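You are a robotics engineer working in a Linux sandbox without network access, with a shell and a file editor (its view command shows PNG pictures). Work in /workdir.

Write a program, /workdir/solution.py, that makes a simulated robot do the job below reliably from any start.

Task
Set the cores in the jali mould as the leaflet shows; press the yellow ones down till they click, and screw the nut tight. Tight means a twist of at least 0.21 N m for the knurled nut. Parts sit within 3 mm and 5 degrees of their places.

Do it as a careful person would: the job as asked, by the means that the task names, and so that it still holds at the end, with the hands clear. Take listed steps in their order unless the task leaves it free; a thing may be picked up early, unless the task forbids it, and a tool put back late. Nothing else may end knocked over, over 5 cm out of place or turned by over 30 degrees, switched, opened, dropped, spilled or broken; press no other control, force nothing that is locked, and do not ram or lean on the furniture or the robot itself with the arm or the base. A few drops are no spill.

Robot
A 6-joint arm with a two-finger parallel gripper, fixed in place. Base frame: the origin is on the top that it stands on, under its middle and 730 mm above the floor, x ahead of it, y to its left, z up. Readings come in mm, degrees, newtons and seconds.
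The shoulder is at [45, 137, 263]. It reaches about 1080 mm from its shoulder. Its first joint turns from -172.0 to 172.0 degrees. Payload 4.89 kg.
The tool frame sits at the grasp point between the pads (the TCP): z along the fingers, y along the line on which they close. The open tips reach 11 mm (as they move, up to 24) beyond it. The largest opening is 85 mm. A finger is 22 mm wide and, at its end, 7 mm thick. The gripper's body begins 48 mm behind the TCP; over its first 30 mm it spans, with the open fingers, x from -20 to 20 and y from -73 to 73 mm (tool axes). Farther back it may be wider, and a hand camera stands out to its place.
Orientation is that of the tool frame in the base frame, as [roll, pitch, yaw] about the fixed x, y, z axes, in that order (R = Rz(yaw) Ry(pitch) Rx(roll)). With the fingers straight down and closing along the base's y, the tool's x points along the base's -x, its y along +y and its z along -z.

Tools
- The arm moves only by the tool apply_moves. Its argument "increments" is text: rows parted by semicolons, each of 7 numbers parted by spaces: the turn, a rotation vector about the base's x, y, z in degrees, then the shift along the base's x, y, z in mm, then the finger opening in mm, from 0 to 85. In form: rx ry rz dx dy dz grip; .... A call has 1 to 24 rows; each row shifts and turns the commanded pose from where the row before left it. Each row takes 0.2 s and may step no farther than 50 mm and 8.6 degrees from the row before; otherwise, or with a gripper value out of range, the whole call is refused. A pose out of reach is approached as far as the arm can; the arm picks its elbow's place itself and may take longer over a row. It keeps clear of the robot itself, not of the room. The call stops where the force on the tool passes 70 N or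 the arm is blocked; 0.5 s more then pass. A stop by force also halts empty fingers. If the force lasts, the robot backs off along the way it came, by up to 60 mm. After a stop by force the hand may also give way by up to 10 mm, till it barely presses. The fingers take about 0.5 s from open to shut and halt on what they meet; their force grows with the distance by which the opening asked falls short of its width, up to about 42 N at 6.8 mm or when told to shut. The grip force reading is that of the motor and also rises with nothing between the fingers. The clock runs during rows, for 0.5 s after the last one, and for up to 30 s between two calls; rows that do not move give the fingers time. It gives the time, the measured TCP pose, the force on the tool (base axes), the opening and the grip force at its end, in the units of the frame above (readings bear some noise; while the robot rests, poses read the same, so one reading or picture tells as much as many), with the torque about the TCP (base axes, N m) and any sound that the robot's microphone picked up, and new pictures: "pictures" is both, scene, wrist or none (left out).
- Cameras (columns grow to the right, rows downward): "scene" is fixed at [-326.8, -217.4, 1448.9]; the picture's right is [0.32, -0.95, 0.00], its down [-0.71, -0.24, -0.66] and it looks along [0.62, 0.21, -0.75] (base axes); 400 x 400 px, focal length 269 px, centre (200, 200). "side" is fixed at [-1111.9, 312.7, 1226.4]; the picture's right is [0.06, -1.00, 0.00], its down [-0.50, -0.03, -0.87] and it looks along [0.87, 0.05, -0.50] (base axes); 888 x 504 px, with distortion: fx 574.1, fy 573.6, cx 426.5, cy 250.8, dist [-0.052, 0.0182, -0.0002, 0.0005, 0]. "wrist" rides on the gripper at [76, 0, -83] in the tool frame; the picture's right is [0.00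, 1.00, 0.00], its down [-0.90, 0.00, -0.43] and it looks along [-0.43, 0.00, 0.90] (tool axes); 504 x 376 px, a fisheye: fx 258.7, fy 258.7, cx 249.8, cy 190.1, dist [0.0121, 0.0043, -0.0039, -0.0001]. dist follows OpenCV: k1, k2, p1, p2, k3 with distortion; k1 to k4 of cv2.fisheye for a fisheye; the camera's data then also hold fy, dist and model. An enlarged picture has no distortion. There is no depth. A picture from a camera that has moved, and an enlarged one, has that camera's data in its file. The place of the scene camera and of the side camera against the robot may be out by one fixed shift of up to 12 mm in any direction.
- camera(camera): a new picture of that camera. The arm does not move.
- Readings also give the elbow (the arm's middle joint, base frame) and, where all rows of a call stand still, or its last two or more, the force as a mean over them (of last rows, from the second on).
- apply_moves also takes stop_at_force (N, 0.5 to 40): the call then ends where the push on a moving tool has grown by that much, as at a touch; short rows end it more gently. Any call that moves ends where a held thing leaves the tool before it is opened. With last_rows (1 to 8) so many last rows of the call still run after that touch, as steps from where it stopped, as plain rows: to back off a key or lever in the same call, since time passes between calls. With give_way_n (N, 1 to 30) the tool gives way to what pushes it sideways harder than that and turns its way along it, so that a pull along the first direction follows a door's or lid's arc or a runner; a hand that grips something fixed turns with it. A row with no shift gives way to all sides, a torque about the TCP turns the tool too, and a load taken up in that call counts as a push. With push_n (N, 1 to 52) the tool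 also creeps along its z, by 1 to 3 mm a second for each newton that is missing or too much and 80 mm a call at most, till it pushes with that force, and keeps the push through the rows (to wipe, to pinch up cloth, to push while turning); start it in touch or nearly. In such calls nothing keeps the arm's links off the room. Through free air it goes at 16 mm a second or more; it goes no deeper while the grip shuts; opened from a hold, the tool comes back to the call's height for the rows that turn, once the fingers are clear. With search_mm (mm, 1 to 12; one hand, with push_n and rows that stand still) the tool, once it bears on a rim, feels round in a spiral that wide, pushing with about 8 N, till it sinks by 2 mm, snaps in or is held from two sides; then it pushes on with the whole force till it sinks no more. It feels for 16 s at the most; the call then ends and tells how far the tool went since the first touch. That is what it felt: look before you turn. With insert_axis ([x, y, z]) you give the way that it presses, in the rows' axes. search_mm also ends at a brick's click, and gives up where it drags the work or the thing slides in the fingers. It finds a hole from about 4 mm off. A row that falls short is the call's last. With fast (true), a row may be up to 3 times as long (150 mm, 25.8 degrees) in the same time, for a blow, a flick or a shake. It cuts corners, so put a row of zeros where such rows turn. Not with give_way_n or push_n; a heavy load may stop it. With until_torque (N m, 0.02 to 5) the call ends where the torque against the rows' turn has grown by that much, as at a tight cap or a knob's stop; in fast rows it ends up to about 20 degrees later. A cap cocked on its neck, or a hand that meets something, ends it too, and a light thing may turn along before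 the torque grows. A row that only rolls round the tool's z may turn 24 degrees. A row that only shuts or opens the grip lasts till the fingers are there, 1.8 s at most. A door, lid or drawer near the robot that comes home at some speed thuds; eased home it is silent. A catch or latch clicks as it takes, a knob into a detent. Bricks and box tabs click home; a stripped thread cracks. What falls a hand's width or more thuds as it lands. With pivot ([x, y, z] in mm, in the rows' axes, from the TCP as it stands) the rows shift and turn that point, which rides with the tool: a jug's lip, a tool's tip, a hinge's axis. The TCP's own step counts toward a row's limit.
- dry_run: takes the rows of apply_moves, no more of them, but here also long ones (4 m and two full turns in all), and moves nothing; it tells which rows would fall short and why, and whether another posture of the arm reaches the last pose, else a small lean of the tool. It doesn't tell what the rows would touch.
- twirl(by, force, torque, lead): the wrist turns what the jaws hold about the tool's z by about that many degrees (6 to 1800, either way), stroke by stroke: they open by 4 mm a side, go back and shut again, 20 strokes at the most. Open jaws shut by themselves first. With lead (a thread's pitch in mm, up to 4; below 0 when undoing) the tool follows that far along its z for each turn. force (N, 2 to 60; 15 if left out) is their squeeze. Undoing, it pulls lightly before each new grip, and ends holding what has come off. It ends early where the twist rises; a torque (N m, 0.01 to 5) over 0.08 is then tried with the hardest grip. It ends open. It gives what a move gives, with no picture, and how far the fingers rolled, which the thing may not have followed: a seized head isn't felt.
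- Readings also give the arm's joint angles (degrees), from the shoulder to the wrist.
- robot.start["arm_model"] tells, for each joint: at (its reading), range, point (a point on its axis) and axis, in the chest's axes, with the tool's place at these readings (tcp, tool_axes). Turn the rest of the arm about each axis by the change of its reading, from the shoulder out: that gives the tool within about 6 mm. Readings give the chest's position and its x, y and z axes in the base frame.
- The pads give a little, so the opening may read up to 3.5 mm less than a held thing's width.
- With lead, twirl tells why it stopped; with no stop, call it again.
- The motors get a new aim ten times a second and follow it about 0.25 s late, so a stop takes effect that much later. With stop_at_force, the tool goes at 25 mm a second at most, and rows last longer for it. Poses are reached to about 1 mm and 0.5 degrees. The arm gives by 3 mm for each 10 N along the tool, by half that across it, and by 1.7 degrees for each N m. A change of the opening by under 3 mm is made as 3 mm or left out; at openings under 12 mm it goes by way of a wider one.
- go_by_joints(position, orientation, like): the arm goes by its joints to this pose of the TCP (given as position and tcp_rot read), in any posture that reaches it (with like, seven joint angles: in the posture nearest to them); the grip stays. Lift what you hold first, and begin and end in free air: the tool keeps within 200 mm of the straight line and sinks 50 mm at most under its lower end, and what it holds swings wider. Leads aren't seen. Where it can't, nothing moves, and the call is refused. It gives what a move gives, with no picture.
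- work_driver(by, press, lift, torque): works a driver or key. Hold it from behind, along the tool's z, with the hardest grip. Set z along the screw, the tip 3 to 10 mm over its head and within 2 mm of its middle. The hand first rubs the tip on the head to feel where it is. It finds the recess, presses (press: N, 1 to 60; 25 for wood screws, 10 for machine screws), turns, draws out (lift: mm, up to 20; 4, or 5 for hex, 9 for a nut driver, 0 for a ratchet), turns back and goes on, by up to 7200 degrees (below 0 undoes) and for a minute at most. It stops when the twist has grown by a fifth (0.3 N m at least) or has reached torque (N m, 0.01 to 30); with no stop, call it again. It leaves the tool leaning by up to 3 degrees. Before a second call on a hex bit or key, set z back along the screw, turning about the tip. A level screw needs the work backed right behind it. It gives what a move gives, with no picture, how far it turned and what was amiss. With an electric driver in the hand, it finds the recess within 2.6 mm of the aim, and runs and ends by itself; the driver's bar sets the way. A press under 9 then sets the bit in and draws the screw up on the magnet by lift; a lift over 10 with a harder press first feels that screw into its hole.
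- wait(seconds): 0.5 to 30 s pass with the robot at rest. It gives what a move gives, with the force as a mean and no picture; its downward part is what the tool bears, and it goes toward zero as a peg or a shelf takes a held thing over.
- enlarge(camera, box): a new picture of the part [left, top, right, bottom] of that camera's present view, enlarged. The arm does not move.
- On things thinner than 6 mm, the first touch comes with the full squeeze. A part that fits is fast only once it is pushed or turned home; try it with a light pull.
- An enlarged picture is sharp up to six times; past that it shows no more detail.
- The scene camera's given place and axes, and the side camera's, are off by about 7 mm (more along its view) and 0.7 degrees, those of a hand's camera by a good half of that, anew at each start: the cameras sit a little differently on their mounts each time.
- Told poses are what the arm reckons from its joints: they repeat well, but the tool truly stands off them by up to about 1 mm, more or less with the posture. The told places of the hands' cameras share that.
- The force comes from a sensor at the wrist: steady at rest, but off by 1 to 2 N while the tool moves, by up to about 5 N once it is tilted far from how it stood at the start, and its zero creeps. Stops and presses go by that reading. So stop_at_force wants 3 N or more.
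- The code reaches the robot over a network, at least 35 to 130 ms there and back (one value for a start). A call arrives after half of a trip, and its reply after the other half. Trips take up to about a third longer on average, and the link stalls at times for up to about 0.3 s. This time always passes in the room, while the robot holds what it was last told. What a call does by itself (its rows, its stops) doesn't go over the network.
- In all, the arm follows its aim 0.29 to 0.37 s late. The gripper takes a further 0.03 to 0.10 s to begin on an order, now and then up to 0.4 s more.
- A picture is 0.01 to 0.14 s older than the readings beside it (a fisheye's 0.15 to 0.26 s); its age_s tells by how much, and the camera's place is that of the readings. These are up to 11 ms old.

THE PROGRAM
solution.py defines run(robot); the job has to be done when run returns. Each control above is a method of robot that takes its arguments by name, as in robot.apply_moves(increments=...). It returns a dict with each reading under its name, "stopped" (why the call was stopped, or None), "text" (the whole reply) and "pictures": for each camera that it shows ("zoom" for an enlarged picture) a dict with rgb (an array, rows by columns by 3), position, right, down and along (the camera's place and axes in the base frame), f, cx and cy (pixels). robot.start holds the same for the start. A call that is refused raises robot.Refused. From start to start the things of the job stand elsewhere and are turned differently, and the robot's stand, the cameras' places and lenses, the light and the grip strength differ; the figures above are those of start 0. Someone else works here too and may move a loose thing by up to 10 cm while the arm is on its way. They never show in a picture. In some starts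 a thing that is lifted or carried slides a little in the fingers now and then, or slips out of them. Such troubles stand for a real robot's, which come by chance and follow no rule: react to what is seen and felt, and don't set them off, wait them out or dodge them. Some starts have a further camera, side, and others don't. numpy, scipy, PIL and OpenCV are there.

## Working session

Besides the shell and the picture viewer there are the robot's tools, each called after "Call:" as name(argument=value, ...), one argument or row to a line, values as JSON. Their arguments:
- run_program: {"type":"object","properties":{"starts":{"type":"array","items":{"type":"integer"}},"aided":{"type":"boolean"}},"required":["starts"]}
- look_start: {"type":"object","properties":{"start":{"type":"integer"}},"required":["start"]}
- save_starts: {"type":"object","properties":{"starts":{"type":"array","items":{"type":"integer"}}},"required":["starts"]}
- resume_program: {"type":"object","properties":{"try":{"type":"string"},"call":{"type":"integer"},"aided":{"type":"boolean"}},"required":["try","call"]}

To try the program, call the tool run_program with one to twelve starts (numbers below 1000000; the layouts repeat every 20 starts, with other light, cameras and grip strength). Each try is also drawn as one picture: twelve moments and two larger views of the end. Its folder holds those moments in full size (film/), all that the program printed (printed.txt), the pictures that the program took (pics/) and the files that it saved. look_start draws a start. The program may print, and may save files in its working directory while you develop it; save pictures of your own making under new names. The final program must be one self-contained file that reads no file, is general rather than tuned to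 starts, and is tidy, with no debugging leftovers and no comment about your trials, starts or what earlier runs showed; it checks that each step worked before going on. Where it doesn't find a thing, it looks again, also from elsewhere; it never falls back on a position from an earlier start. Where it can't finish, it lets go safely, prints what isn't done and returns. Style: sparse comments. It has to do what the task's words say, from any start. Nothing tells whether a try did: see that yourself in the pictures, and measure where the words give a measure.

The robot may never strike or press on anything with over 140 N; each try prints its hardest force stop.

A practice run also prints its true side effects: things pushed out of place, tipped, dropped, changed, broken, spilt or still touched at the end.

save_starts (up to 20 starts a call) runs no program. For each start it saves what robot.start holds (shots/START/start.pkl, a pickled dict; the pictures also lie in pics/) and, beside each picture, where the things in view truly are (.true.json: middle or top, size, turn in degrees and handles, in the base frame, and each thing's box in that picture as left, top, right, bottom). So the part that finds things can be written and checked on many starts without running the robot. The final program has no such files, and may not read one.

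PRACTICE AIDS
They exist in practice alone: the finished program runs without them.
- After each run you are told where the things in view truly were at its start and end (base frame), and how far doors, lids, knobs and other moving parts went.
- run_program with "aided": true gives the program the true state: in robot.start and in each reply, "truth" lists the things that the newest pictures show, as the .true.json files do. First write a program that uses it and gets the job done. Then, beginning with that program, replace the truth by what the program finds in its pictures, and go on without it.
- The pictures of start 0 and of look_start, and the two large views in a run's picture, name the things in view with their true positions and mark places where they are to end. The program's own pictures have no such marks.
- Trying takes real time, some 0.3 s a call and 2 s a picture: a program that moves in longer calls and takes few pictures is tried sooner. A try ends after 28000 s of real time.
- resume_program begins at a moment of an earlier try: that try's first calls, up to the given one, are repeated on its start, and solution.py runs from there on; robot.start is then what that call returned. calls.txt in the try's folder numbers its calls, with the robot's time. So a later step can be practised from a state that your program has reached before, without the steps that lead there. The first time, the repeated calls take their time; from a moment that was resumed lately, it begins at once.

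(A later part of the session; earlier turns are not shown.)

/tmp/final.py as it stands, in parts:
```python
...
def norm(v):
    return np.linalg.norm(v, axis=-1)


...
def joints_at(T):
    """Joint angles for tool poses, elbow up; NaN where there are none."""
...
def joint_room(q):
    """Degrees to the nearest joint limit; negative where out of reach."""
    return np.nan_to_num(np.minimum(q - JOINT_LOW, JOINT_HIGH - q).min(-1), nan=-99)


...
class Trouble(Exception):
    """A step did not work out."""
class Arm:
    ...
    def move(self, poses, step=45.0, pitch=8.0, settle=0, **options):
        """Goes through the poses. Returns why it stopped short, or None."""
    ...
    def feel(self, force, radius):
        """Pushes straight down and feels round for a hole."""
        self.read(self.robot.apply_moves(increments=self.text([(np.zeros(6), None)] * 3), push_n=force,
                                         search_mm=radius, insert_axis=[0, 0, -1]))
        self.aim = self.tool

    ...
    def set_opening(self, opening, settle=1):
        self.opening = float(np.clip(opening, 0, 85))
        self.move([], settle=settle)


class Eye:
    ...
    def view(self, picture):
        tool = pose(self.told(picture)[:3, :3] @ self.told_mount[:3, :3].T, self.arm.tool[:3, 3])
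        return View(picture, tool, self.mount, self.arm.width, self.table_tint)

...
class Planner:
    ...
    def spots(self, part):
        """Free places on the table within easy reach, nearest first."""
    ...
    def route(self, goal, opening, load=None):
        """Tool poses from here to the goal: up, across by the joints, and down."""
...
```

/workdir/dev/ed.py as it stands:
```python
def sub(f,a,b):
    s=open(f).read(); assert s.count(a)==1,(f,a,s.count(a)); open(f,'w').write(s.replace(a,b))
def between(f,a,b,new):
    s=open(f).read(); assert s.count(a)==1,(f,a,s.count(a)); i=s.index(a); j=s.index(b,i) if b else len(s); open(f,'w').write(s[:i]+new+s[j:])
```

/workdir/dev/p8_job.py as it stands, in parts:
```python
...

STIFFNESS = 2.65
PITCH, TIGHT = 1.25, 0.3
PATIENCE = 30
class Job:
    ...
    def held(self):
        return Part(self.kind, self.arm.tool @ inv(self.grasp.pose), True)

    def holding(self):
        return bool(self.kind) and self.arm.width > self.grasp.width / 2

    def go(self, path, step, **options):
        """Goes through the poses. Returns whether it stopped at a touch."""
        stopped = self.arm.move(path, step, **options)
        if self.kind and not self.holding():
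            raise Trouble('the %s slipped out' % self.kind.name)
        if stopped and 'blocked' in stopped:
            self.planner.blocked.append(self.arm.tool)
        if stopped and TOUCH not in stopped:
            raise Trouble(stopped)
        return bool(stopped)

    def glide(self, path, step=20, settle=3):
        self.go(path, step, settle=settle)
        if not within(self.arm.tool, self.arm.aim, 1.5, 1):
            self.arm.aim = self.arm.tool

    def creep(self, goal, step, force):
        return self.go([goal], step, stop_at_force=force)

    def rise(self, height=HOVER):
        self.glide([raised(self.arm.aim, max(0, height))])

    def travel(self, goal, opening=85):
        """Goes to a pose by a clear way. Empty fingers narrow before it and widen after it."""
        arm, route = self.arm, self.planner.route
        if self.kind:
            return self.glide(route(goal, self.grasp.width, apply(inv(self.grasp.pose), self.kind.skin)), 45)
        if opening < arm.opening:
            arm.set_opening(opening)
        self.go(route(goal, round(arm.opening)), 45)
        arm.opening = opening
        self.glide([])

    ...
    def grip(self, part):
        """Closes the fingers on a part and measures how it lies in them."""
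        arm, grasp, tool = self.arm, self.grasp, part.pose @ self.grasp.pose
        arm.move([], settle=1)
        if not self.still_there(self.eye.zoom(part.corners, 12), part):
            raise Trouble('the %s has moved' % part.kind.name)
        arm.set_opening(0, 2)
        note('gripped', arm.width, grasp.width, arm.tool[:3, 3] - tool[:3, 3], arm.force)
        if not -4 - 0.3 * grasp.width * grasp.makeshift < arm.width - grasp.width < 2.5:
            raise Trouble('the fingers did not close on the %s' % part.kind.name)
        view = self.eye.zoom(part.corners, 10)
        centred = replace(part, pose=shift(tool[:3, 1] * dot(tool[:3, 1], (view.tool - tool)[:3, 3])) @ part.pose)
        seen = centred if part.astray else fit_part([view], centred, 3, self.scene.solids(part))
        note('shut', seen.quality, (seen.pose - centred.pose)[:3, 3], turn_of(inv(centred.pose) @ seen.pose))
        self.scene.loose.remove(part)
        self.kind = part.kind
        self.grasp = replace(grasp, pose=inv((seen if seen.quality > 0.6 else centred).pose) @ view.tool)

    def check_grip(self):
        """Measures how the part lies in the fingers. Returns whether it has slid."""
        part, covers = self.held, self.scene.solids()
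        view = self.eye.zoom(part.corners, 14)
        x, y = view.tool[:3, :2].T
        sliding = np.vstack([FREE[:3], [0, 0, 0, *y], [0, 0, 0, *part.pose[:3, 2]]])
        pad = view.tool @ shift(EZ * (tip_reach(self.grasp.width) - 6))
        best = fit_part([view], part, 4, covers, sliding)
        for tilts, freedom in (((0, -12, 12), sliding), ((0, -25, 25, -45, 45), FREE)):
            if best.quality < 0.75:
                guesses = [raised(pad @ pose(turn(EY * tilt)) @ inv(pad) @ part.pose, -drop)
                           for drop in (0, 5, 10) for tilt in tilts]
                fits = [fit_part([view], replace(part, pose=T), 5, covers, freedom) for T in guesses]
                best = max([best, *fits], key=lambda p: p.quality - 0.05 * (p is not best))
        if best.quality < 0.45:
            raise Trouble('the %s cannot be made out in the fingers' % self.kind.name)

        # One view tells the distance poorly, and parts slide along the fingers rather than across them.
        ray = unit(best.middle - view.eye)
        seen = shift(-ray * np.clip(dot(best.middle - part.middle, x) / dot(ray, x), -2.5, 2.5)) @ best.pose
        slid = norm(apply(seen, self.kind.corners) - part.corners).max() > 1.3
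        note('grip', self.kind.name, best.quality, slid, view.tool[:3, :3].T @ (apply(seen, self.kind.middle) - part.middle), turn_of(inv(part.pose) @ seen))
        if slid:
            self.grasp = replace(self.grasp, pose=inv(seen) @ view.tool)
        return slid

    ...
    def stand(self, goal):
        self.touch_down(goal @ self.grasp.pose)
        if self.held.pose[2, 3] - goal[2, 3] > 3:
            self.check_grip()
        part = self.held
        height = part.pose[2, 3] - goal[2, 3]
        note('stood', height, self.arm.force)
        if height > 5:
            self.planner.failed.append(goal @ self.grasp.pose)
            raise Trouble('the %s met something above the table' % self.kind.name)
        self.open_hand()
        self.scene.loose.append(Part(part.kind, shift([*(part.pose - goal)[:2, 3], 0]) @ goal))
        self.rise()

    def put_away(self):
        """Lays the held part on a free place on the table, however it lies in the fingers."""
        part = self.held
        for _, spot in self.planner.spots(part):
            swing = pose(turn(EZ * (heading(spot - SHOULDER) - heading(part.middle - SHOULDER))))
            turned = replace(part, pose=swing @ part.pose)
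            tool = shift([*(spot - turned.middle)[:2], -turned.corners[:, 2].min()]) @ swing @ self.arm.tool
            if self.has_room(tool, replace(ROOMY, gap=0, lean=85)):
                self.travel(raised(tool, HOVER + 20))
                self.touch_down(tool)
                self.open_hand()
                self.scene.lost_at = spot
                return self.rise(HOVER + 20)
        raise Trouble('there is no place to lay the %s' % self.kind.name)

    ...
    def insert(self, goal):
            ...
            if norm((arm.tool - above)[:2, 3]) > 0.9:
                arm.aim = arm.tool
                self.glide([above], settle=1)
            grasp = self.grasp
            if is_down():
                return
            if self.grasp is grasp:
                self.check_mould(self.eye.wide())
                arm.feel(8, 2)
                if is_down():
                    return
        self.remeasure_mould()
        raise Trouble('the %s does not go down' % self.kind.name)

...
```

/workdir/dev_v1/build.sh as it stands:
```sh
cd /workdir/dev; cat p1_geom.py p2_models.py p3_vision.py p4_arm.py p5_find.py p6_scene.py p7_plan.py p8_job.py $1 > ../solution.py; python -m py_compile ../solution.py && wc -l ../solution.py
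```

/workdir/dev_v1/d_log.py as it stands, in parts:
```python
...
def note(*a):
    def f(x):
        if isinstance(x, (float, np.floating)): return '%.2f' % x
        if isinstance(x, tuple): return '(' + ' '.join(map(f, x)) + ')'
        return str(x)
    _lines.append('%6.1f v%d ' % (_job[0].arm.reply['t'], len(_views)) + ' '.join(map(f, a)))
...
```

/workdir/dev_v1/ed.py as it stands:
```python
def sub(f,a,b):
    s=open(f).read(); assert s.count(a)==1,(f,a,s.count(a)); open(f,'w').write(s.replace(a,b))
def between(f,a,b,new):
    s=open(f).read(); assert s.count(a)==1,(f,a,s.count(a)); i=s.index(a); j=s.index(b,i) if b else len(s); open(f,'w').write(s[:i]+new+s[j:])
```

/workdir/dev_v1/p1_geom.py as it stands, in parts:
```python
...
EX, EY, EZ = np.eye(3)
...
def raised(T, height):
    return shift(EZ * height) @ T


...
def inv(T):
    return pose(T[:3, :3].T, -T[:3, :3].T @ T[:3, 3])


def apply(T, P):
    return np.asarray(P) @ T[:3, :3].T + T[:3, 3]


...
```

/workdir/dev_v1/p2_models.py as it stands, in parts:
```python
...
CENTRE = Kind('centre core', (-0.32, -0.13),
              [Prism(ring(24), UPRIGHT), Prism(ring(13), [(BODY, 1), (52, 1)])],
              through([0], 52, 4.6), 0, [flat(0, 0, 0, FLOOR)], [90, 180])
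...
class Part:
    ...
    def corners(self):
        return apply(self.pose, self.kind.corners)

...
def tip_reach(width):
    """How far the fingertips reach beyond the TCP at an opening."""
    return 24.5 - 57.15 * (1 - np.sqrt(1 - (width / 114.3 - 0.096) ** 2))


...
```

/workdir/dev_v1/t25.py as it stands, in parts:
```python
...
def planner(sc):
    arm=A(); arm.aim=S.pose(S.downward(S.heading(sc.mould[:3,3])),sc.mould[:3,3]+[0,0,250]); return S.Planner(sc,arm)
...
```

```bash
cd /workdir/runs; grep -h " grip .* True " */notes.txt | sed 's/^ *[0-9.]* v[0-9]* //' | awk '{print}' | python -c "
import sys,re
import numpy as np
rows=[]
for l in sys.stdin:
    m=re.findall(r'\[([^\]]*)\]',l)
    try: d=np.array(m[0].split(),float); r=np.array(m[1].split(),float)
    except Exception: continue
    rows.append((np.linalg.norm(d),np.linalg.norm(r),l.strip()))
rows.sort(reverse=True)
print(len(rows))
for r in rows[:25]: print(r[2][:130])
"; grep -h "TROUBLE" 02[0-9]*/notes.txt 03*/notes.txt | sed 's/.*TROUBLE //; s/) \[.*//' | sort | uniq -c | sort -rn; grep -h "slipped out" */notes.txt | awk '{print $NF}' | sort | uniq -c
```

```text
106
grip yellow core 0.89 True [-8.34 -0.99 10.39] [5.09 0.85 0.07]
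grip yellow core 0.92 True [-6.62 -0.49  7.46] [ 7.02  0.35 -0.02]
grip centre core 0.66 True [ 9.8  -0.17  1.36] [7.38 4.45 0.03]
grip yellow core 0.92 True [-5.14 -0.78  6.98] [4.11 2.13 0.04]
grip yellow core 0.56 True [-0.   -0.42  7.39] [-11.76   0.03   0.06]
grip petal core 0.97 True [0.   0.05 6.86] [ 0.03  0.03 -0.16]
grip fan core 0.95 True [-0.   -0.06  6.85] [0.17 0.09 2.05]
grip fan core 0.97 True [-0.    0.06  5.78] [-0.12  0.06 -1.99]
grip fan core 0.98 True [ 0.   -0.3   5.67] [0.02 0.01 2.39]
grip fan core 0.96 True [-0.   -0.19  5.47] [ 0.02 -0.02 -0.01]
grip yellow core 0.98 True [ 0.   -0.05  5.08] [-0.37  0.21 -0.  ]
grip yellow core 0.94 True [-2.85  0.16  3.26] [3.39 0.91 0.  ]
grip yellow core 0.87 True [-2.69  0.1   3.33] [ 3.44  0.94 -0.  ]
grip centre core 0.97 True [-1.44 -0.01  3.94] [-7.14 -4.06 -0.  ]
grip fan core 0.99 True [-0.    0.15  4.19] [-0.22  0.12 -1.59]
grip fan core 0.90 True [0.   0.02 3.95] [-0.06  0.03 -1.91]
grip yellow core 0.97 True [-0.   -0.07  3.49] [0.06 0.   0.  ]
grip fan core 0.98 True [-2.1  -1.19  2.48] [ -0.93  -1.92 -15.63]
grip yellow core 0.99 True [ 0.   -0.31  3.23] [ 0.02 -0.01 -0.  ]
grip yellow core 0.99 True [-0.    0.01  3.12] [ 0.03 -0.02 -0.  ]
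grip fan core 0.97 True [ 0.31 -0.84  2.98] [-0.45 -0.95 -0.54]
grip yellow core 0.97 True [-2.07 -0.1   2.3 ] [2.85 0.77 0.08]
grip yellow core 0.80 True [ 1.81 -0.68 -2.29] [-0.73 -0.2  -0.  ]
grip yellow core 0.76 True [1.09 0.37 2.3 ] [ 8.1  -0.02 -0.  ]
grip yellow core 0.81 True [-1.73 -0.32  1.85] [ 1.21 -0.    0.  ]
     29 Trouble('no yellow core can be taken'
     29 Trouble('no petal core can be taken'
     26 no petal core can be taken [ 444.  -373.7  165.1] 85.20
     25 no fan core can be taken [ 255.3 -395.   166.9] 85.10
     22 Trouble('the mould seemed to have moved'
     19 no clear way for the arm [ 966.1 -138.5  140.6] 82.80
     19 Trouble('no clear way for the arm'
     16 Trouble('a petal core is not down'
     10 Trouble('the petal core slipped out'
     10 Trouble('the fan core slipped out'
      8 Trouble('the yellow core slipped out'
      2 there is no place for the yellow core [ 944.7 -247.2  117.3] 23.60
      2 Trouble('the yellow core has moved'
      2 Trouble('the mould has moved'
      1 there is no place for the yellow core [ 944.6 -247.1   96.9] 23.60
      1 the yellow core slipped out [521.4 111.8 150. ] 0.00
      1 the yellow core slipped out [ 820.  -160.6   70.3] 0.00
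      1 the yellow core slipped out [ 815.1 -277.1  100.2] 0.00
      1 the yellow core slipped out [ 771.3 -112.3  137.5] 0.00
      1 the yellow core slipped out [ 732.4 -315.9  130.5] 0.00
      1 the yellow core slipped out [ 706.6 -208.   164.4] 0.00
      1 the yellow core slipped out [ 654.3 -361.2  141.7] 0.00
      1 the yellow core slipped out [ 602.3 -339.   140.6] 0.00
      1 the yellow core slipped out [ 600.6 -238.    85.6] 0.00
      1 the yellow core slipped out [ 600.3 -287.6  141. ] 0.00
      1 the yellow core slipped out [ 553.  -339.5  140.2] 0.00
      1 the yellow core slipped out [ 552.7 -291.6  140. ] 0.00
      1 the yellow core slipped out [ 552.5 -291.7  140.4] 0.00
      1 the yellow core slipped out [ 552.4 -339.3  140.9] 0.00
      1 the yellow core slipped out [ 552.4 -339.   141.3] 0.00
      1 the yellow core slipped out [ 550.  -292.2  140.9] 0.00
      1 the yellow core slipped out [ 500.  -342.2  139.6] 0.00
      1 the yellow core slipped out [ 499.5 -393.9  140. ] 0.00
      1 the yellow core slipped out [ 499.5 -286.3  139.7] 0.00
      1 the yellow core slipped out [ 497.2 -340.3  141. ] 0.00
      1 the yellow core slipped out [ 496.4 -239.9  140.9] 0.00
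      1 the yellow core slipped out [ 450.6 -393.2  140. ] 0.00
      1 the yellow core slipped out [ 449.7 -287.2  140. ] 0.00
      1 the yellow core slipped out [ 446.7 -340.9  139.6] 0.00
      1 the yellow core slipped out [ 446.7 -288.9  139.5] 0.00
      1 the yellow core slipped out [ 259.7 -396.8  140.8] 0.00
      1 the yellow core slipped out [ 259.7 -396.1  141.3] 0.00
      1 the yellow core slipped out [ 207.4 -450.7  140.2] 0.00
      1 the yellow core slipped out [ 206.8 -449.7  141. ] 0.00
      1 the yellow core is stuck [ 598.8 -237.1   69.9] 28.50
      1 the yellow core has moved [ 781.2 -560.8   31.3] 37.60
      1 the yellow core did not click [ 552.7 -290.1   69.4] 14.00
      1 the yellow core did not click [ 447.7 -339.7   68. ] 14.10
      1 the yellow core cannot go where it was meant to [ 799.7 -255.   107.3] 23.60
      1 the petal core slipped out [626.7  66.9 130.8] 0.00
      1 the petal core slipped out [554.4 -28.4 136.5] 0.00
      1 the petal core slipped out [ 965.8 -138.4  110.5] 0.00
      1 the petal core slipped out [ 937.1 -175.7  136.7] 0.00
      1 the petal core slipped out [ 768.9 -467.8  137.2] 0.00
      1 the petal core slipped out [ 727.9 -376.8  129.8] 0.00
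      1 the petal core slipped out [ 662.3 -276.4  141.1] 0.00
      1 the petal core slipped out [ 652.8 -337.5  151.9] 0.00
      1 the petal core slipped out [ 613.9 -402.9  141.3] 0.00
      1 the petal core slipped out [ 613.3 -404.7  140.1] 0.00
      1 the petal core slipped out [ 564.6 -403.3   91.4] 27.90
      1 the petal core slipped out [ 564.3 -403.   141. ] 0.00
      1 the petal core slipped out [ 564.3 -355.   140.1] 0.00
      1 the petal core slipped out [ 564.2 -228.3  139.7] 0.00
      1 the petal core slipped out [ 564.1 -403.8  139.7] 0.00
      1 the petal core slipped out [ 564.1 -229.3  140.4] 0.00
      1 the petal core slipped out [ 563.9 -352.4  140.7] 0.00
      1 the petal core slipped out [ 563.6 -402.2  140.9] 0.00
      1 the petal core slipped out [ 563.5 -404.1  139.9] 0.00
      1 the petal core slipped out [ 563.4 -403.4  139.8] 0.00
      1 the petal core slipped out [ 563.4 -277.   139.7] 0.00
      1 the petal core slipped out [ 563.4 -274.6  140.7] 0.00
      1 the petal core slipped out [ 563.3 -275.8  140.2] 0.00
      1 the petal core slipped out [ 486.3 -175.7  140.8] 0.00
      1 the petal core slipped out [ 437.5 -404.3  140.7] 0.00
      1 the petal core slipped out [ 437.1 -404.3  150.1] 0.00
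      1 the petal core slipped out [ 436.2 -403.   140.9] 0.00
      1 the petal core slipped out [ 436.2 -353.6  141.1] 0.00
      1 the petal core slipped out [ 436.1 -403.   140.7] 0.00
      1 the petal core slipped out [ 324.7 -513.   140.7] 0.00
      1 the petal core slipped out [ 324.6 -512.9  140. ] 0.00
      1 the petal core has moved [ 872.1 -433.5   68.9] 27.90
      1 the petal core has moved [ 325.7 -510.3   66.4] 30.10
      1 the petal core has moved [ 111.4 -650.1   65.9] 27.50
      1 the knurled nut slipped out [557.8 149.6 114.3] 0.00
      1 the knurled nut slipped out [557.6 148.8 115.5] 0.00
      1 the knurled nut slipped out [ 599.3 -291.   115.4] 0.00
      1 the knurled nut slipped out [ 598.8 -291.9  115.4] 0.00
      1 the knurled nut slipped out [ 550.2 -340.7  115.2] 0.00
      1 the knurled nut slipped out [ 500.6 -290.1  116.6] 0.00
      1 the knurled nut slipped out [ 261.8 -302.3   67.6] 0.00
      1 the knurled nut cannot go where it was meant to [ 265.5 -383.3  100.1] 27.60
      1 the knurled nut cannot be made out in the fingers [ 359.6 -463.8   95. ] 27.90
      1 the knurled nut cannot be made out in the fingers [ 359.5 -463.9   95.2] 27.90
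      1 the knurled nut cannot be made out in the fingers [ 359.5 -463.8   95.2] 27.90
      1 the fingers did not close on the knurled nut [ 499.3 -378.6   34.6] 42.80
      1 the fingers did not close on the fan core [ 389.9 -333.    59.3] 54.80
      1 the fingers did not close on the fan core [ 389.8 -333.1   59.1] 54.80
      1 the fingers did not close on the fan core [ 389.7 -337.9   60.6] 54.40
      1 the fingers did not close on the fan core [ 389.6 -338.3   60.6] 54.40
      1 the fingers did not close on the fan core [ 389.6 -337.6   60.7] 54.40
      1 the fingers did not close on the fan core [ 389.6 -333.4   58.8] 54.80
      1 the fingers did not close on the fan core [ 388.8 -332.9   60.6] 54.80
      1 the fingers did not close on the fan core [ 388.8 -329.    59.8] 54.00
      1 the fingers did not close on the fan core [ 388.8 -329.    58.8] 54.40
      1 the fingers did not close on the fan core [ 388.7 -329.2   59.2] 54.40
      1 the fingers did not close on the fan core [ 388.7 -328.8   59. ] 54.40
      1 the fingers did not close on the fan core [ 388.7 -328.8   58.5] 54.40
      1 the fingers did not close on the fan core [ 388.5 -333.3   61.3] 54.80
      1 the fingers did not close on the fan core [ 388.3 -329.1   59.1] 54.40
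      1 the fingers did not close on the fan core [ 387.7 -337.3   60.6] 54.40
      1 the fingers did not close on the fan core [ 387.6 -337.5   60.4] 54.40
      1 the fingers did not close on the fan core [ 387.5 -337.3   60.8] 54.00
      1 the fingers did not close on the fan core [ 387.5 -337.2   60.7] 54.40
      1 the fingers did not close on the fan core [ 387.5 -332.4   59.7] 54.40
      1 the fingers did not close on the fan core [ 387.4 -337.7   60.2] 54.40
      1 the fingers did not close on the fan core [ 387.4 -337.5   60.1] 54.40
      1 the fan core slipped out [626.1  84.  140.5] 0.00
      1 the fan core slipped out [624.2 218.  141.2] 0.00
      1 the fan core slipped out [ 695.1 -290.6  140.4] 0.00
      1 the fan core slipped out [ 599.  -385.5  139.9] 0.00
      1 the fan core slipped out [ 556.1 -414.9  139.8] 0.00
      1 the fan core slipped out [ 550.9 -333.2  140.2] 0.00
      1 the fan core slipped out [ 550.7 -246.7  149.9] 0.00
      1 the fan core slipped out [ 544.9 -340.8  140.7] 0.00
      1 the fan core slipped out [ 521.6 -126.   149.5] 0.00
      1 the fan core slipped out [ 450.2 -435.4  140.3] 0.00
      1 the fan core slipped out [ 437.5 -128.5  136.7] 0.00
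      1 the fan core slipped out [ 405.4 -289.8  140.8] 0.00
      1 the fan core slipped out [ 380.8 -428.8  140.6] 0.00
      1 the fan core slipped out [ 261.9 -414.5  143.5] 0.00
      1 the fan core slipped out [ 187.7 -436.2  140.6] 0.00
      1 the fan core slipped out [ 187.3 -435.6  141.1] 0.00
      1 the fan core slipped out [ 182.7 -342.   112.5] 0.00
      1 the fan core has moved [ 391.3 -332.5   60.3] 53.60
      1 the fan core has moved [ 391.3 -332.3   60.2] 53.60
      1 the fan core has moved [ 391.2 -332.6   60.3] 53.60
      1 the fan core has moved [ 391.2 -332.3   60.5] 53.60
      1 the fan core has moved [ 391.  -338.1   61.3] 53.60
      1 the centre core slipped out [ 599.8 -341.1  121. ] 0.00
      1 the centre core slipped out [ 549.3 -339.8  121.6] 0.00
      1 the centre core slipped out [ 549.  -251.4  119.9] 0.00
      1 the centre core slipped out [ 548.7 -251.7  119.2] 0.00
      1 the centre core slipped out [ 500.7 -289.7  121.5] 0.00
      1 the centre core slipped out [ 500.3 -289.5  121.9] 0.00
      1 the centre core slipped out [ 499.9 -289.6  121.4] 0.00
      1 the centre core slipped out [ 468.  -364.8  152.8] 0.00
      1 the centre core slipped out [ 463.2 -300.7  120.9] 0.00
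      1 the centre core slipped out [ 448.2 -325.6  117.6] 0.00
      1 the centre core has moved [ 269.6 -232.2   36.1] 61.20
      1 the centre core cannot be made out in the fingers [ 325.8 -362.   106.3] 47.60
      1 the centre core cannot be made out in the fingers [ 325.8 -361.8  106.5] 47.60
      1 no yellow core can be made out [ 956.3 -263.4   97.5] 74.40
      1 no yellow core can be made out [ 956.2 -263.5   97.8] 74.00
      1 no yellow core can be made out [ 956.1 -264.    97.6] 74.80
      1 no yellow core can be made out [ 956.1 -263.7   97.4] 74.00
      1 no yellow core can be made out [ 956.1 -263.7   97. ] 74.80
      1 no yellow core can be made out [ 956.1 -263.3   97.2] 74.00
      1 no yellow core can be made out [ 956.  -263.5   97.5] 74.00
      1 no yellow core can be made out [ 956.  -263.4   97.7] 74.00
      1 no yellow core can be made out [ 956.  -263.4   97.2] 74.00
      1 no yellow core can be made out [ 955.9 -263.7   97.4] 74.00
      1 no yellow core can be made out [ 955.9 -263.6   97.6] 74.00
      1 no yellow core can be made out [ 955.9 -263.5   97.3] 74.00
      1 no yellow core can be made out [ 955.9 -263.4   97.5] 74.00
      1 no yellow core can be made out [ 955.8 -263.8   97.6] 74.00
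      1 no yellow core can be made out [ 955.8 -263.5   97.4] 74.40
      1 no yellow core can be made out [ 955.8 -263.    97.9] 74.00
      1 no yellow core can be made out [ 955.7 -263.8   97.6] 74.40
      1 no yellow core can be made out [ 955.7 -263.5   97.9] 74.00
      1 no yellow core can be made out [ 955.7 -262.9   97.5] 74.00
      1 no yellow core can be made out [ 955.6 -263.9   97.9] 74.00
      1 no yellow core can be made out [ 955.6 -263.6   97.8] 74.40
      1 no yellow core can be made out [ 955.5 -263.7   97.6] 74.40
      1 no yellow core can be made out [ 955.5 -263.7   97.5] 74.80
      1 no yellow core can be made out [ 955.5 -263.5   98.1] 74.00
      1 no yellow core can be made out [ 955.5 -263.5   97.4] 73.60
      1 no yellow core can be made out [ 955.5 -263.3   98.2] 74.40
      1 no yellow core can be made out [ 955.4 -263.8   97.1] 74.40
      1 no yellow core can be made out [ 955.4 -263.5   97.4] 74.80
      1 no yellow core can be made out [ 955.4 -263.3   97.5] 74.00
      1 no yellow core can be made out [ 955.3 -263.2   97.9] 74.80
      1 no yellow core can be made out [ 928.5 -127.1  100.8] 74.70
      1 no yellow core can be made out [ 928.3 -126.5  100.2] 74.10
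      1 no yellow core can be made out [ 928.2 -127.2  100.4] 74.40
      1 no yellow core can be made out [ 928.1 -126.9  100.6] 74.10
      1 no yellow core can be made out [ 928.1 -126.9  100.4] 74.40
      1 no yellow core can be made out [ 927.9 -127.4  100.1] 74.10
      1 no yellow core can be made out [ 927.9 -126.8  100.2] 74.40
      1 no yellow core can be made out [ 927.9 -126.4  100.6] 74.10
      1 no yellow core can be made out [ 927.9 -126.3  100.7] 74.40
      1 no yellow core can be made out [ 927.8 -127.2  100.4] 74.10
      1 no yellow core can be made out [ 927.8 -126.8  100.7] 74.10
      1 no yellow core can be made out [ 927.8 -126.7  100.3] 74.40
      1 no yellow core can be made out [ 927.8 -126.5  100.2] 74.10
      1 no yellow core can be made out [ 927.7 -127.1  100.1] 74.10
      1 no yellow core can be made out [ 927.7 -127.   100.6] 74.40
      1 no yellow core can be made out [ 927.7 -127.   100.5] 74.40
      1 no yellow core can be made out [ 927.7 -126.6  100.1] 74.40
      1 no yellow core can be made out [ 927.7 -126.5  100.7] 74.10
      1 no yellow core can be made out [ 927.7 -126.4  100.3] 74.70
      1 no yellow core can be made out [ 927.6 -127.   100.3] 74.40
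      1 no yellow core can be made out [ 927.6 -126.6  100.5] 74.10
      1 no yellow core can be made out [ 927.6 -126.4  100.7] 74.10
      1 no yellow core can be made out [ 927.5 -126.6  100.5] 74.40
      1 no yellow core can be made out [ 927.4 -126.9  100.6] 74.70
      1 no yellow core can be made out [ 927.4 -126.8  100.5] 74.40
      1 no yellow core can be made out [ 927.4 -126.7  100.4] 74.40
      1 no yellow core can be made out [ 927.4 -126.6  100.2] 74.40
      1 no yellow core can be made out [ 927.4 -126.3   99.7] 74.70
      1 no yellow core can be made out [ 927.3 -126.6  100.6] 74.10
      1 no yellow core can be made out [ 926.9 -126.6  100.6] 74.70
      1 no petal core can be taken [ 150.8 -683.   244.1] 84.80
      1 no petal core can be taken [ 150.7 -682.9  243.9] 84.80
      1 no petal core can be taken [ 150.7 -682.8  243.9] 84.80
      1 no petal core can be taken [ 150.7 -681.2  243.5] 84.80
      1 no petal core can be taken [ 150.6 -682.5  243.3] 84.80
      1 no petal core can be taken [ 150.5 -682.8  243.9] 84.80
      1 no petal core can be taken [ 150.5 -681.9  243.7] 84.80
      1 no petal core can be taken [ 150.5 -681.8  243.4] 84.80
      1 no petal core can be taken [ 150.5 -681.7  243.6] 84.80
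      1 no petal core can be taken [ 150.5 -681.1  243.4] 84.80
      1 no petal core can be taken [ 150.4 -683.2  243.9] 84.80
      1 no petal core can be taken [ 150.4 -682.9  243.8] 84.80
      1 no petal core can be taken [ 150.4 -682.9  243.7] 84.80
      1 no petal core can be taken [ 150.4 -682.9  243.5] 84.80
      1 no petal core can be taken [ 150.4 -682.8  243.9] 84.80
      1 no petal core can be taken [ 150.4 -681.9  243.6] 84.80
      1 no petal core can be taken [ 150.4 -681.3  243.4] 84.80
      1 no petal core can be taken [ 150.4 -681.   243.3] 84.80
      1 no petal core can be taken [ 150.3 -682.9  243.5] 84.80
      1 no petal core can be taken [ 150.3 -682.8  243.9] 84.80
      1 no petal core can be taken [ 150.2 -682.9  243.9] 84.80
      1 no petal core can be taken [ 150.1 -682.8  243.6] 84.80
      1 no petal core can be taken [ 150.1 -681.6  243.1] 84.80
      1 no petal core can be taken [ 150.  -681.2  243.6] 84.80
      1 no petal core can be taken [ 149.9 -682.4  243.4] 84.80
      1 no petal core can be taken [ 149.5 -682.7  243.4] 84.80
      1 no knurled nut can be taken [ 572.  -297.8  195.3] 85.30
      1 no knurled nut can be taken [ 571.7 -298.   195.5] 85.30
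      1 no knurled nut can be taken [ 571.6 -298.   194.8] 85.30
      1 no knurled nut can be taken [ 571.5 -298.2  194.8] 85.30
      1 no knurled nut can be taken [ 571.5 -297.6  194.6] 85.30
      1 no knurled nut can be taken [ 571.2 -298.5  195. ] 85.30
      1 no knurled nut can be taken [ 571.2 -298.5  194.6] 85.30
      1 no knurled nut can be taken [ 571.2 -298.3  194.5] 85.30
      1 no knurled nut can be taken [ 571.2 -298.   195. ] 85.30
      1 no knurled nut can be taken [ 571.2 -297.8  194.6] 85.30
      1 no knurled nut can be taken [ 571.1 -298.5  195. ] 85.30
      1 no knurled nut can be taken [ 571.1 -298.5  194.7] 85.30
      1 no knurled nut can be taken [ 571.1 -298.4  194.9] 85.30
      1 no knurled nut can be taken [ 571.1 -297.8  195. ] 85.30
      1 no knurled nut can be taken [ 571.  -298.4  194.5] 85.30
      1 no knurled nut can be taken [ 571.  -297.8  194.9] 85.30
      1 no knurled nut can be taken [ 570.9 -298.2  194.9] 85.30
      1 no knurled nut can be taken [ 570.9 -297.8  195.1] 85.30
      1 no knurled nut can be taken [ 570.8 -298.2  195.1] 85.30
      1 no knurled nut can be taken [ 570.8 -298.2  194.8] 85.30
      1 no knurled nut can be taken [ 570.8 -298.1  194.5] 85.30
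      1 no knurled nut can be taken [ 570.7 -298.2  194.7] 85.30
      1 no knurled nut can be taken [ 570.5 -298.4  194.9] 85.30
      1 no knurled nut can be taken [ 570.5 -298.2  195.2] 85.30
      1 no knurled nut can be taken [ 570.5 -297.8  195. ] 85.30
      1 no knurled nut can be taken [ 570.3 -298.1  195.1] 85.30
      1 no fan core can be taken [ 255.3 -394.9  166.9] 85.10
      1 no clear way for the arm [ 966.1 -138.5  140.6] 76.00
      1 no clear way for the arm [ 966.1 -138.5  140.6] 68.80
      1 no clear way for the arm [ 966.1 -138.5  140.6] 62.00
      1 no clear way for the arm [ 966.1 -138.5  140.6] 54.80
      1 no clear way for the arm [ 966.1 -138.5  140.6] 48.00
      1 no clear way for the arm [ 966.1 -138.5  140.6] 40.80
      1 no clear way for the arm [ 966.1 -138.5  140.6] 34.00
      1 no clear way for the arm [ 965.8 -138.4  139.7] 26.80
      1 no clear way for the arm [ 965.8 -138.4  139.7] 20.00
      1 Trouble('the petal core has moved'
      1 Trouble('the mould is out of reach'
      1 Trouble('the knurled nut has moved'
      1 Trouble('the fingers did not come down on the yellow core'
      1 Trouble('the fingers did not come down on the petal core'
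      1 Trouble('the fingers did not close on the yellow core'
      1 Trouble('the fan core cannot go where it was meant to'
      1 Trouble('the centre core slipped out'
      1 Trouble('the centre core met something above the table'
    127 0.00
      1 27.90
      1 42.80
```

```bash
cd /workdir/dev; PYTHONPATH=. python - <<'E'
from ed import *
f='p8_job.py'
sub(f,'''STIFFNESS = 2.65
''','''STIFFNESS, THINNEST = 2.65, 9.5
''')
between(f,'''    def holding(self):''','''        if stopped and 'blocked' in stopped:''','''    def holding(self):
        return bool(self.kind) and self.arm.width > THINNEST

    def doubt_grip(self):
        self.grasp = replace(self.grasp, width=round(self.arm.width), makeshift=True)
        raise Trouble('the %s has shifted in the fingers' % self.kind.name)

    def check_opening(self):
        """The opening tells whether a held part is gone or has been caught by another place."""
        if self.kind and not self.holding():
            raise Trouble('the %s slipped out' % self.kind.name)
        if self.kind and abs(self.arm.width - self.grasp.width) > 4.5:
            self.doubt_grip()

    def sag(self):
        """How much lower than thought a part in a makeshift grip may hang."""
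        lowest = apply(self.arm.tool, EZ * tip_reach(self.arm.width))[2] - 2 * self.kind.radius
        return max(0, self.held.corners[:, 2].min() - lowest) if self.grasp.makeshift else 0

    def go(self, path, step, **options):
        """Goes through the poses. Returns whether it stopped at a touch."""
        stopped = self.arm.move(path, step, **options)
        self.check_opening()
''')
sub(f,'''            return self.glide(route(goal, self.grasp.width, apply(inv(self.grasp.pose), self.kind.skin)), 45)
''','''            skin = apply(self.held.pose, self.kind.skin)
            load = np.vstack([skin - EZ * drop for drop in {0, self.sag() / 2, self.sag()}])
            return self.glide(route(goal, self.grasp.width, apply(inv(arm.tool), load)), 45)
''')
sub(f,'''        self.grasp = replace(grasp, pose=inv((seen if seen.quality > 0.6 else centred).pose) @ view.tool)
''','''        self.grasp = replace(grasp, pose=inv((seen if seen.quality > 0.6 else centred).pose) @ view.tool,
                             width=round(arm.width) if grasp.makeshift else grasp.width)
''')
sub(f,'''            raise Trouble('the %s cannot be made out in the fingers' % self.kind.name)
''','''            self.doubt_grip()
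''')
sub(f,'''        part = self.held
        for _, spot in self.planner.spots(part):
''','''        height = HOVER + 20 + self.sag()
        climb = height - self.held.corners[:, 2].min()
        if joint_room(joints_at(raised(self.arm.aim, climb))) > 0:
            self.rise(climb)
        part = self.held
        for _, spot in self.planner.spots(part):
''')
sub(f,'''                self.travel(raised(tool, HOVER + 20))
''','''                self.travel(raised(tool, height))
''')
sub(f,'''                arm.feel(8, 2)
''','''                arm.feel(8, 2)
                self.check_opening()
''')
E
grep -n "def in_mould" -A5 p6_scene.py; grep -n "def apply" -A4 p1_geom.py; grep -n "def hand_spheres" -B1 -A3 p2_models.py; grep -n "def forget" -A6 p6_scene.py
```

```text
29:    def in_mould(self, part):
30-        return np.abs(apply(inv(self.mould) @ part.pose, part.kind.skin)[:, :2]).max(1).min() < WALL_OUT - 1
31-
32-    def fixtures(self):
33-        leaflet = [] if self.leaflet is None else [(self.leaflet, LEAFLET.stand)]
34-        return [(np.eye(4), s) for s in ROBOT_STAND] + leaflet
51:def apply(T, P):
52-    return np.asarray(P) @ T[:3, :3].T + T[:3, 3]
53-
54-
55-def dot(a, b):
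220-@lru_cache(None)
221:def hand_spheres(opening):
222-    """Balls (x, y, z, radius) that enclose the hand; the larger ones include a margin."""
223-    half, tip = opening / 2, tip_reach(opening)
224-    inner, outer, inner_root, outer_root = finger_joints(opening)
61:    def forget(self, part):
62-        self.loose.remove(part)
63-        self.lost_at = part.middle
64-
65-    def in_reach(self, place):
66-        return norm(place - self.mould[:3, 3]) < 750 and norm(place - SHOULDER) < 1150
67-
```

```bash
cd /workdir/dev; PYTHONPATH=. python - <<'E'
from ed import *
f='p8_job.py'
sub(f,'''        if self.kind and abs(self.arm.width - self.grasp.width) > 4.5:
''','''        if self.kind and not self.grasp.makeshift and abs(self.arm.width - self.grasp.width) > 4.5:
''')
sub(f,'''        self.grasp = replace(grasp, pose=inv((seen if seen.quality > 0.6 else centred).pose) @ view.tool,
                             width=round(arm.width) if grasp.makeshift else grasp.width)
''','''        self.grasp = replace(grasp, pose=inv((seen if seen.quality > 0.6 else centred).pose) @ view.tool)
''')
E
cat > d_neck.py <<'E'


# ---- practice only: the centre core is caught by its neck; other grips are doubted once
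_insert, _done = Job.insert, set()
def _i(self, goal):
    arm, kind = self.arm, self.kind
    if kind in _done: return _insert(self, goal)
    _done.add(kind)
    _insert(self, goal)
    if kind is CENTRE:
        self.rise(32)
        arm.set_opening(58, 4); arm.set_opening(0, 3)
        note('INJECTED neck', arm.width)
        self.go([], 1, settle=1)
    else:
        self.rise(8); note('INJECTED doubt'); self.doubt_grip()
Job.insert = _i
E
sh build.sh "d_log.py d_neck.py"
```

```text
2196 ../solution.py
```

Call:
run_program(
  starts=[82,63],
  aided=true,
)

```text
start 82: the program ran to its end; ended at 1304 s after 809 calls; force stops 0; side effects: none; picture: runs/042_start82/film.png
truly, at the start (base frame, mm): petal core middle [710.0, -61.0, 29.0], turned 89.0 degrees; petal core middle [940.0, -228.0, 29.0], turned 110.0 degrees; petal core middle [818.0, -200.0, 29.0], turned -142.0 degrees; petal core middle [780.0, -396.0, 29.0], turned -164.0 degrees; fan core middle [168.0, -396.0, 29.0], turned 58.0 degrees; fan core middle [444.0, -517.0, 29.0], turned 168.0 degrees; fan core middle [391.0, -92.0, 29.0], turned 100.0 degrees; fan core middle [323.0, -261.0, 29.0], turned 75.0 degrees; centre core middle [352.0, -443.0, 26.0], turned -18.0 degrees; small round core middle [872.0, -429.0, 12.0], turned -68.0 degrees; small round core middle [752.0, -491.0, 12.0], turned 5.0 degrees; small round core middle [608.0, -68.0, 12.0], turned 10.0 degrees; knurled nut middle [325.0, -347.0, 8.0], turned 112.0 degrees; jali mould middle [550.0, -340.0, 37.0], turned 180.0 degrees
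truly, at the end (base frame, mm): petal core middle [613.0, -276.0, 33.0], turned 45.0 degrees; petal core middle [485.0, -403.0, 33.0], turned 45.0 degrees; petal core middle [613.0, -403.0, 33.0], turned 135.0 degrees; petal core middle [486.0, -276.0, 33.0], turned 135.0 degrees; fan core middle [550.0, -433.0, 33.0], turned 0.0 degrees; fan core middle [456.0, -340.0, 33.0], turned -90.0 degrees; fan core middle [642.0, -340.0, 33.0], turned 91.0 degrees; fan core middle [549.0, -247.0, 33.0], turned 180.0 degrees; centre core middle [549.0, -340.0, 30.0], turned 19.0 degrees; small round core middle [603.0, -339.0, 33.0], turned -178.0 degrees; small round core middle [497.0, -339.0, 33.0], turned -2.0 degrees; small round core middle [550.0, -286.0, 33.0], turned 99.0 degrees; small round core middle [550.0, -392.0, 33.0], turned 123.0 degrees; knurled nut middle [550.0, -339.0, 64.0], turned 107.0 degrees; jali mould middle [550.0, -339.0, 37.0], turned 180.0 degrees; leaflet middle [580.0, -663.0, 133.0], turned 180.0 degrees
seated 14 t 1303.4 cpu 59 troubles 9

start 63: the program ran to its end; ended at 1571 s after 952 calls; force stops 0; side effects: none; picture: runs/042_start63/film.png
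truly, at the start (base frame, mm): petal core middle [579.0, -121.0, 29.0], turned 74.0 degrees; petal core middle [941.0, -330.0, 29.0], turned 107.0 degrees; petal core middle [866.0, -487.0, 29.0], turned 92.0 degrees; petal core middle [737.0, -487.0, 29.0], turned 92.0 degrees; fan core middle [260.0, -239.0, 29.0], turned -176.0 degrees; fan core middle [270.0, -323.0, 29.0], turned 27.0 degrees; fan core middle [301.0, -422.0, 29.0], turned 55.0 degrees; fan core middle [331.0, -527.0, 29.0], turned 163.0 degrees; centre core middle [94.0, -435.0, 26.0], turned -133.0 degrees; small round core middle [847.0, -130.0, 12.0], turned 173.0 degrees; small round core middle [715.0, -330.0, 12.0], turned 139.0 degrees; small round core middle [802.0, -334.0, 12.0], turned -20.0 degrees; knurled nut middle [312.0, -130.0, 8.0], turned -23.0 degrees
truly, at the end (base frame, mm): petal core middle [563.0, -276.0, 33.0], turned 45.0 degrees; petal core middle [436.0, -276.0, 33.0], turned 135.0 degrees; petal core middle [436.0, -403.0, 33.0], turned 45.0 degrees; petal core middle [563.0, -403.0, 33.0], turned 135.0 degrees; fan core middle [499.0, -433.0, 33.0], turned 0.0 degrees; fan core middle [593.0, -340.0, 33.0], turned 90.0 degrees; fan core middle [500.0, -246.0, 33.0], turned -180.0 degrees; fan core middle [406.0, -340.0, 33.0], turned -91.0 degrees; centre core middle [500.0, -339.0, 30.0], turned -95.0 degrees; small round core middle [500.0, -286.0, 33.0], turned -134.0 degrees; small round core middle [500.0, -392.0, 33.0], turned -149.0 degrees; small round core middle [553.0, -339.0, 33.0], turned 44.0 degrees; small round core middle [447.0, -339.0, 33.0], turned -170.0 degrees; knurled nut middle [500.0, -339.0, 64.0], turned -37.0 degrees; jali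 mould middle [500.0, -339.0, 37.0], turned 180.0 degrees; leaflet middle [512.0, -683.0, 133.0], turned 179.0 degrees
seated 14 t 1571.3 cpu 113 troubles 5
```

```bash
cd /workdir/runs; for s in 82 63; do echo == $s; grep -A2 "TROUBLE\|INJ" 042_start$s/notes.txt | grep -v '^--' | cut -c1-170; done | head -90
```

```text
== 82
  84.7 v19 INJECTED neck 25.40
  85.5 v19 TROUBLE Trouble('the centre core has shifted in the fingers') [ 549.2 -340.3   70. ] 25.40
 110.0 v22 examined centre core [ 500.48 -119.86   20.8 ] ([ 500.43 -120.16   20.8 ] 0.95) 48 16 False
 115.5 v23 there 0.93 (1.00 0.98) 0.49
 168.2 v37 INJECTED doubt
 168.2 v37 TROUBLE Trouble('the knurled nut has shifted in the fingers') [ 550.1 -340.    98.8] 30.00
 194.1 v40 examined knurled nut [ 340.21 -379.52    8.  ] ([ 340.27 -379.74    8.  ] 0.95) 29 16 False
 199.8 v41 there 0.98 (1.00 1.00) 0.27
 400.8 v53 TROUBLE Trouble('the yellow core slipped out') [642.  -63.   99.9] 0.00
 412.7 v56 examined yellow core [585.57 -83.74  12.  ] ([585.76 -83.69  12.  ] 0.99) 14 16 False
 418.0 v57 there 0.98 (1.00 0.99) 0.20
 466.6 v67 INJECTED doubt
 466.6 v67 TROUBLE Trouble('the yellow core has shifted in the fingers') [ 549.1 -287.    80.3] 14.00
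 492.6 v70 examined yellow core [ 539.19 -119.46   23.2 ] ([ 539.32 -119.49   23.2 ] 0.94) 14 16 False
 498.2 v71 there 0.98 (1.00 1.00) 0.21
 660.9 v104 TROUBLE Trouble('the yellow core slipped out') [ 684.5 -164.4  149.3] 0.00
 675.5 v107 examined yellow core [533.61  17.54  12.  ] ([534.02  17.83  12.  ] 0.99) 24 16 False
 680.8 v108 there 0.98 (1.00 0.91) 0.59
 789.7 v128 TROUBLE Trouble('the yellow core slipped out') [ 749.5 -279.4  145.5] 0.00
 804.5 v131 examined yellow core [ 727.85 -331.73   12.  ] ([ 728.   -331.57   12.  ] 1.00) 14 16 False
 809.9 v132 there 0.98 (1.00 0.97) 0.26
 881.3 v146 TROUBLE Trouble('the petal core slipped out') [ 723.7 -406.9  139.8] 0.00
 891.7 v149 examined petal core [ 763.16 -400.9    23.2 ] ([ 763.26 -401.07   23.2 ] 0.91) 14 16 False
 897.2 v150 there 0.94 (0.79 0.93) 0.27
 934.2 v156 INJECTED doubt
 934.2 v156 TROUBLE Trouble('the petal core has shifted in the fingers') [ 613.  -402.1   77.7] 14.00
 964.1 v159 examined petal core [ 298.44 -419.4    23.2 ] ([ 298.31 -419.54   23.2 ] 0.94) 14 16 False
 969.7 v160 there 0.84 (0.84 0.93) 0.28
1112.7 v197 INJECTED doubt
1112.7 v197 TROUBLE Trouble('the fan core has shifted in the fingers') [ 454.7 -339.8   82.1] 13.70
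1139.7 v200 examined fan core [ 299.45 -400.21   23.2 ] ([ 299.73 -400.32   23.2 ] 0.95) 14 16 False
1145.4 v201 there 0.97 (0.82 0.95) 0.42
== 63
 121.7 v27 INJECTED neck 0.00
 122.5 v27 TROUBLE Trouble('the centre core slipped out') [ 501.3 -340.4  102.4] 0.00
 150.0 v32 study [ 499.79 -340.33   30.  ] 95 4
 150.0 v32 studied [('centre core', array([ 499.5, -340.2,   23.5]), array([-0.,  0.,  1.]), 0.78)]
 248.6 v55 INJECTED doubt
 248.6 v55 TROUBLE Trouble('the knurled nut has shifted in the fingers') [ 499.6 -339.8   98.4] 30.00
 273.8 v58 examined knurled nut [ 480.21 -140.99    8.  ] ([ 480.34 -141.01    8.  ] 0.97) 29 16 False
 279.1 v59 there 0.96 (1.00 1.00) 0.41
 577.3 v85 INJECTED doubt
 577.3 v85 TROUBLE Trouble('the yellow core has shifted in the fingers') [ 551.2 -338.1   79.8] 13.70
 600.4 v87 examined yellow core [ 767.06 -153.55   12.  ] ([ 773.49 -149.33   12.  ] 0.94) 24 16 False
 605.8 v88 there 0.86 (1.00 1.00) 0.13
 958.9 v159 INJECTED doubt
 958.9 v159 TROUBLE Trouble('the petal core has shifted in the fingers') [ 562.5 -274.7   78.6] 13.90
1013.5 v166 study [ 740.49 -300.3    30.  ] 95 4
1013.5 v166 studied [('petal core', array([ 739.3, -300.7,   21.7]), array([0., 0., 1.]), 0.94)]
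1347.7 v237 INJECTED doubt
1347.7 v237 TROUBLE Trouble('the fan core has shifted in the fingers') [ 595.1 -339.7   79. ] 13.70
1375.1 v240 examined fan core [ 740.81 -339.53   23.2 ] ([ 740.57 -339.48   23.2 ] 0.75) 14 16 False
1380.6 v241 there 0.80 (0.82 0.99) 0.76
```

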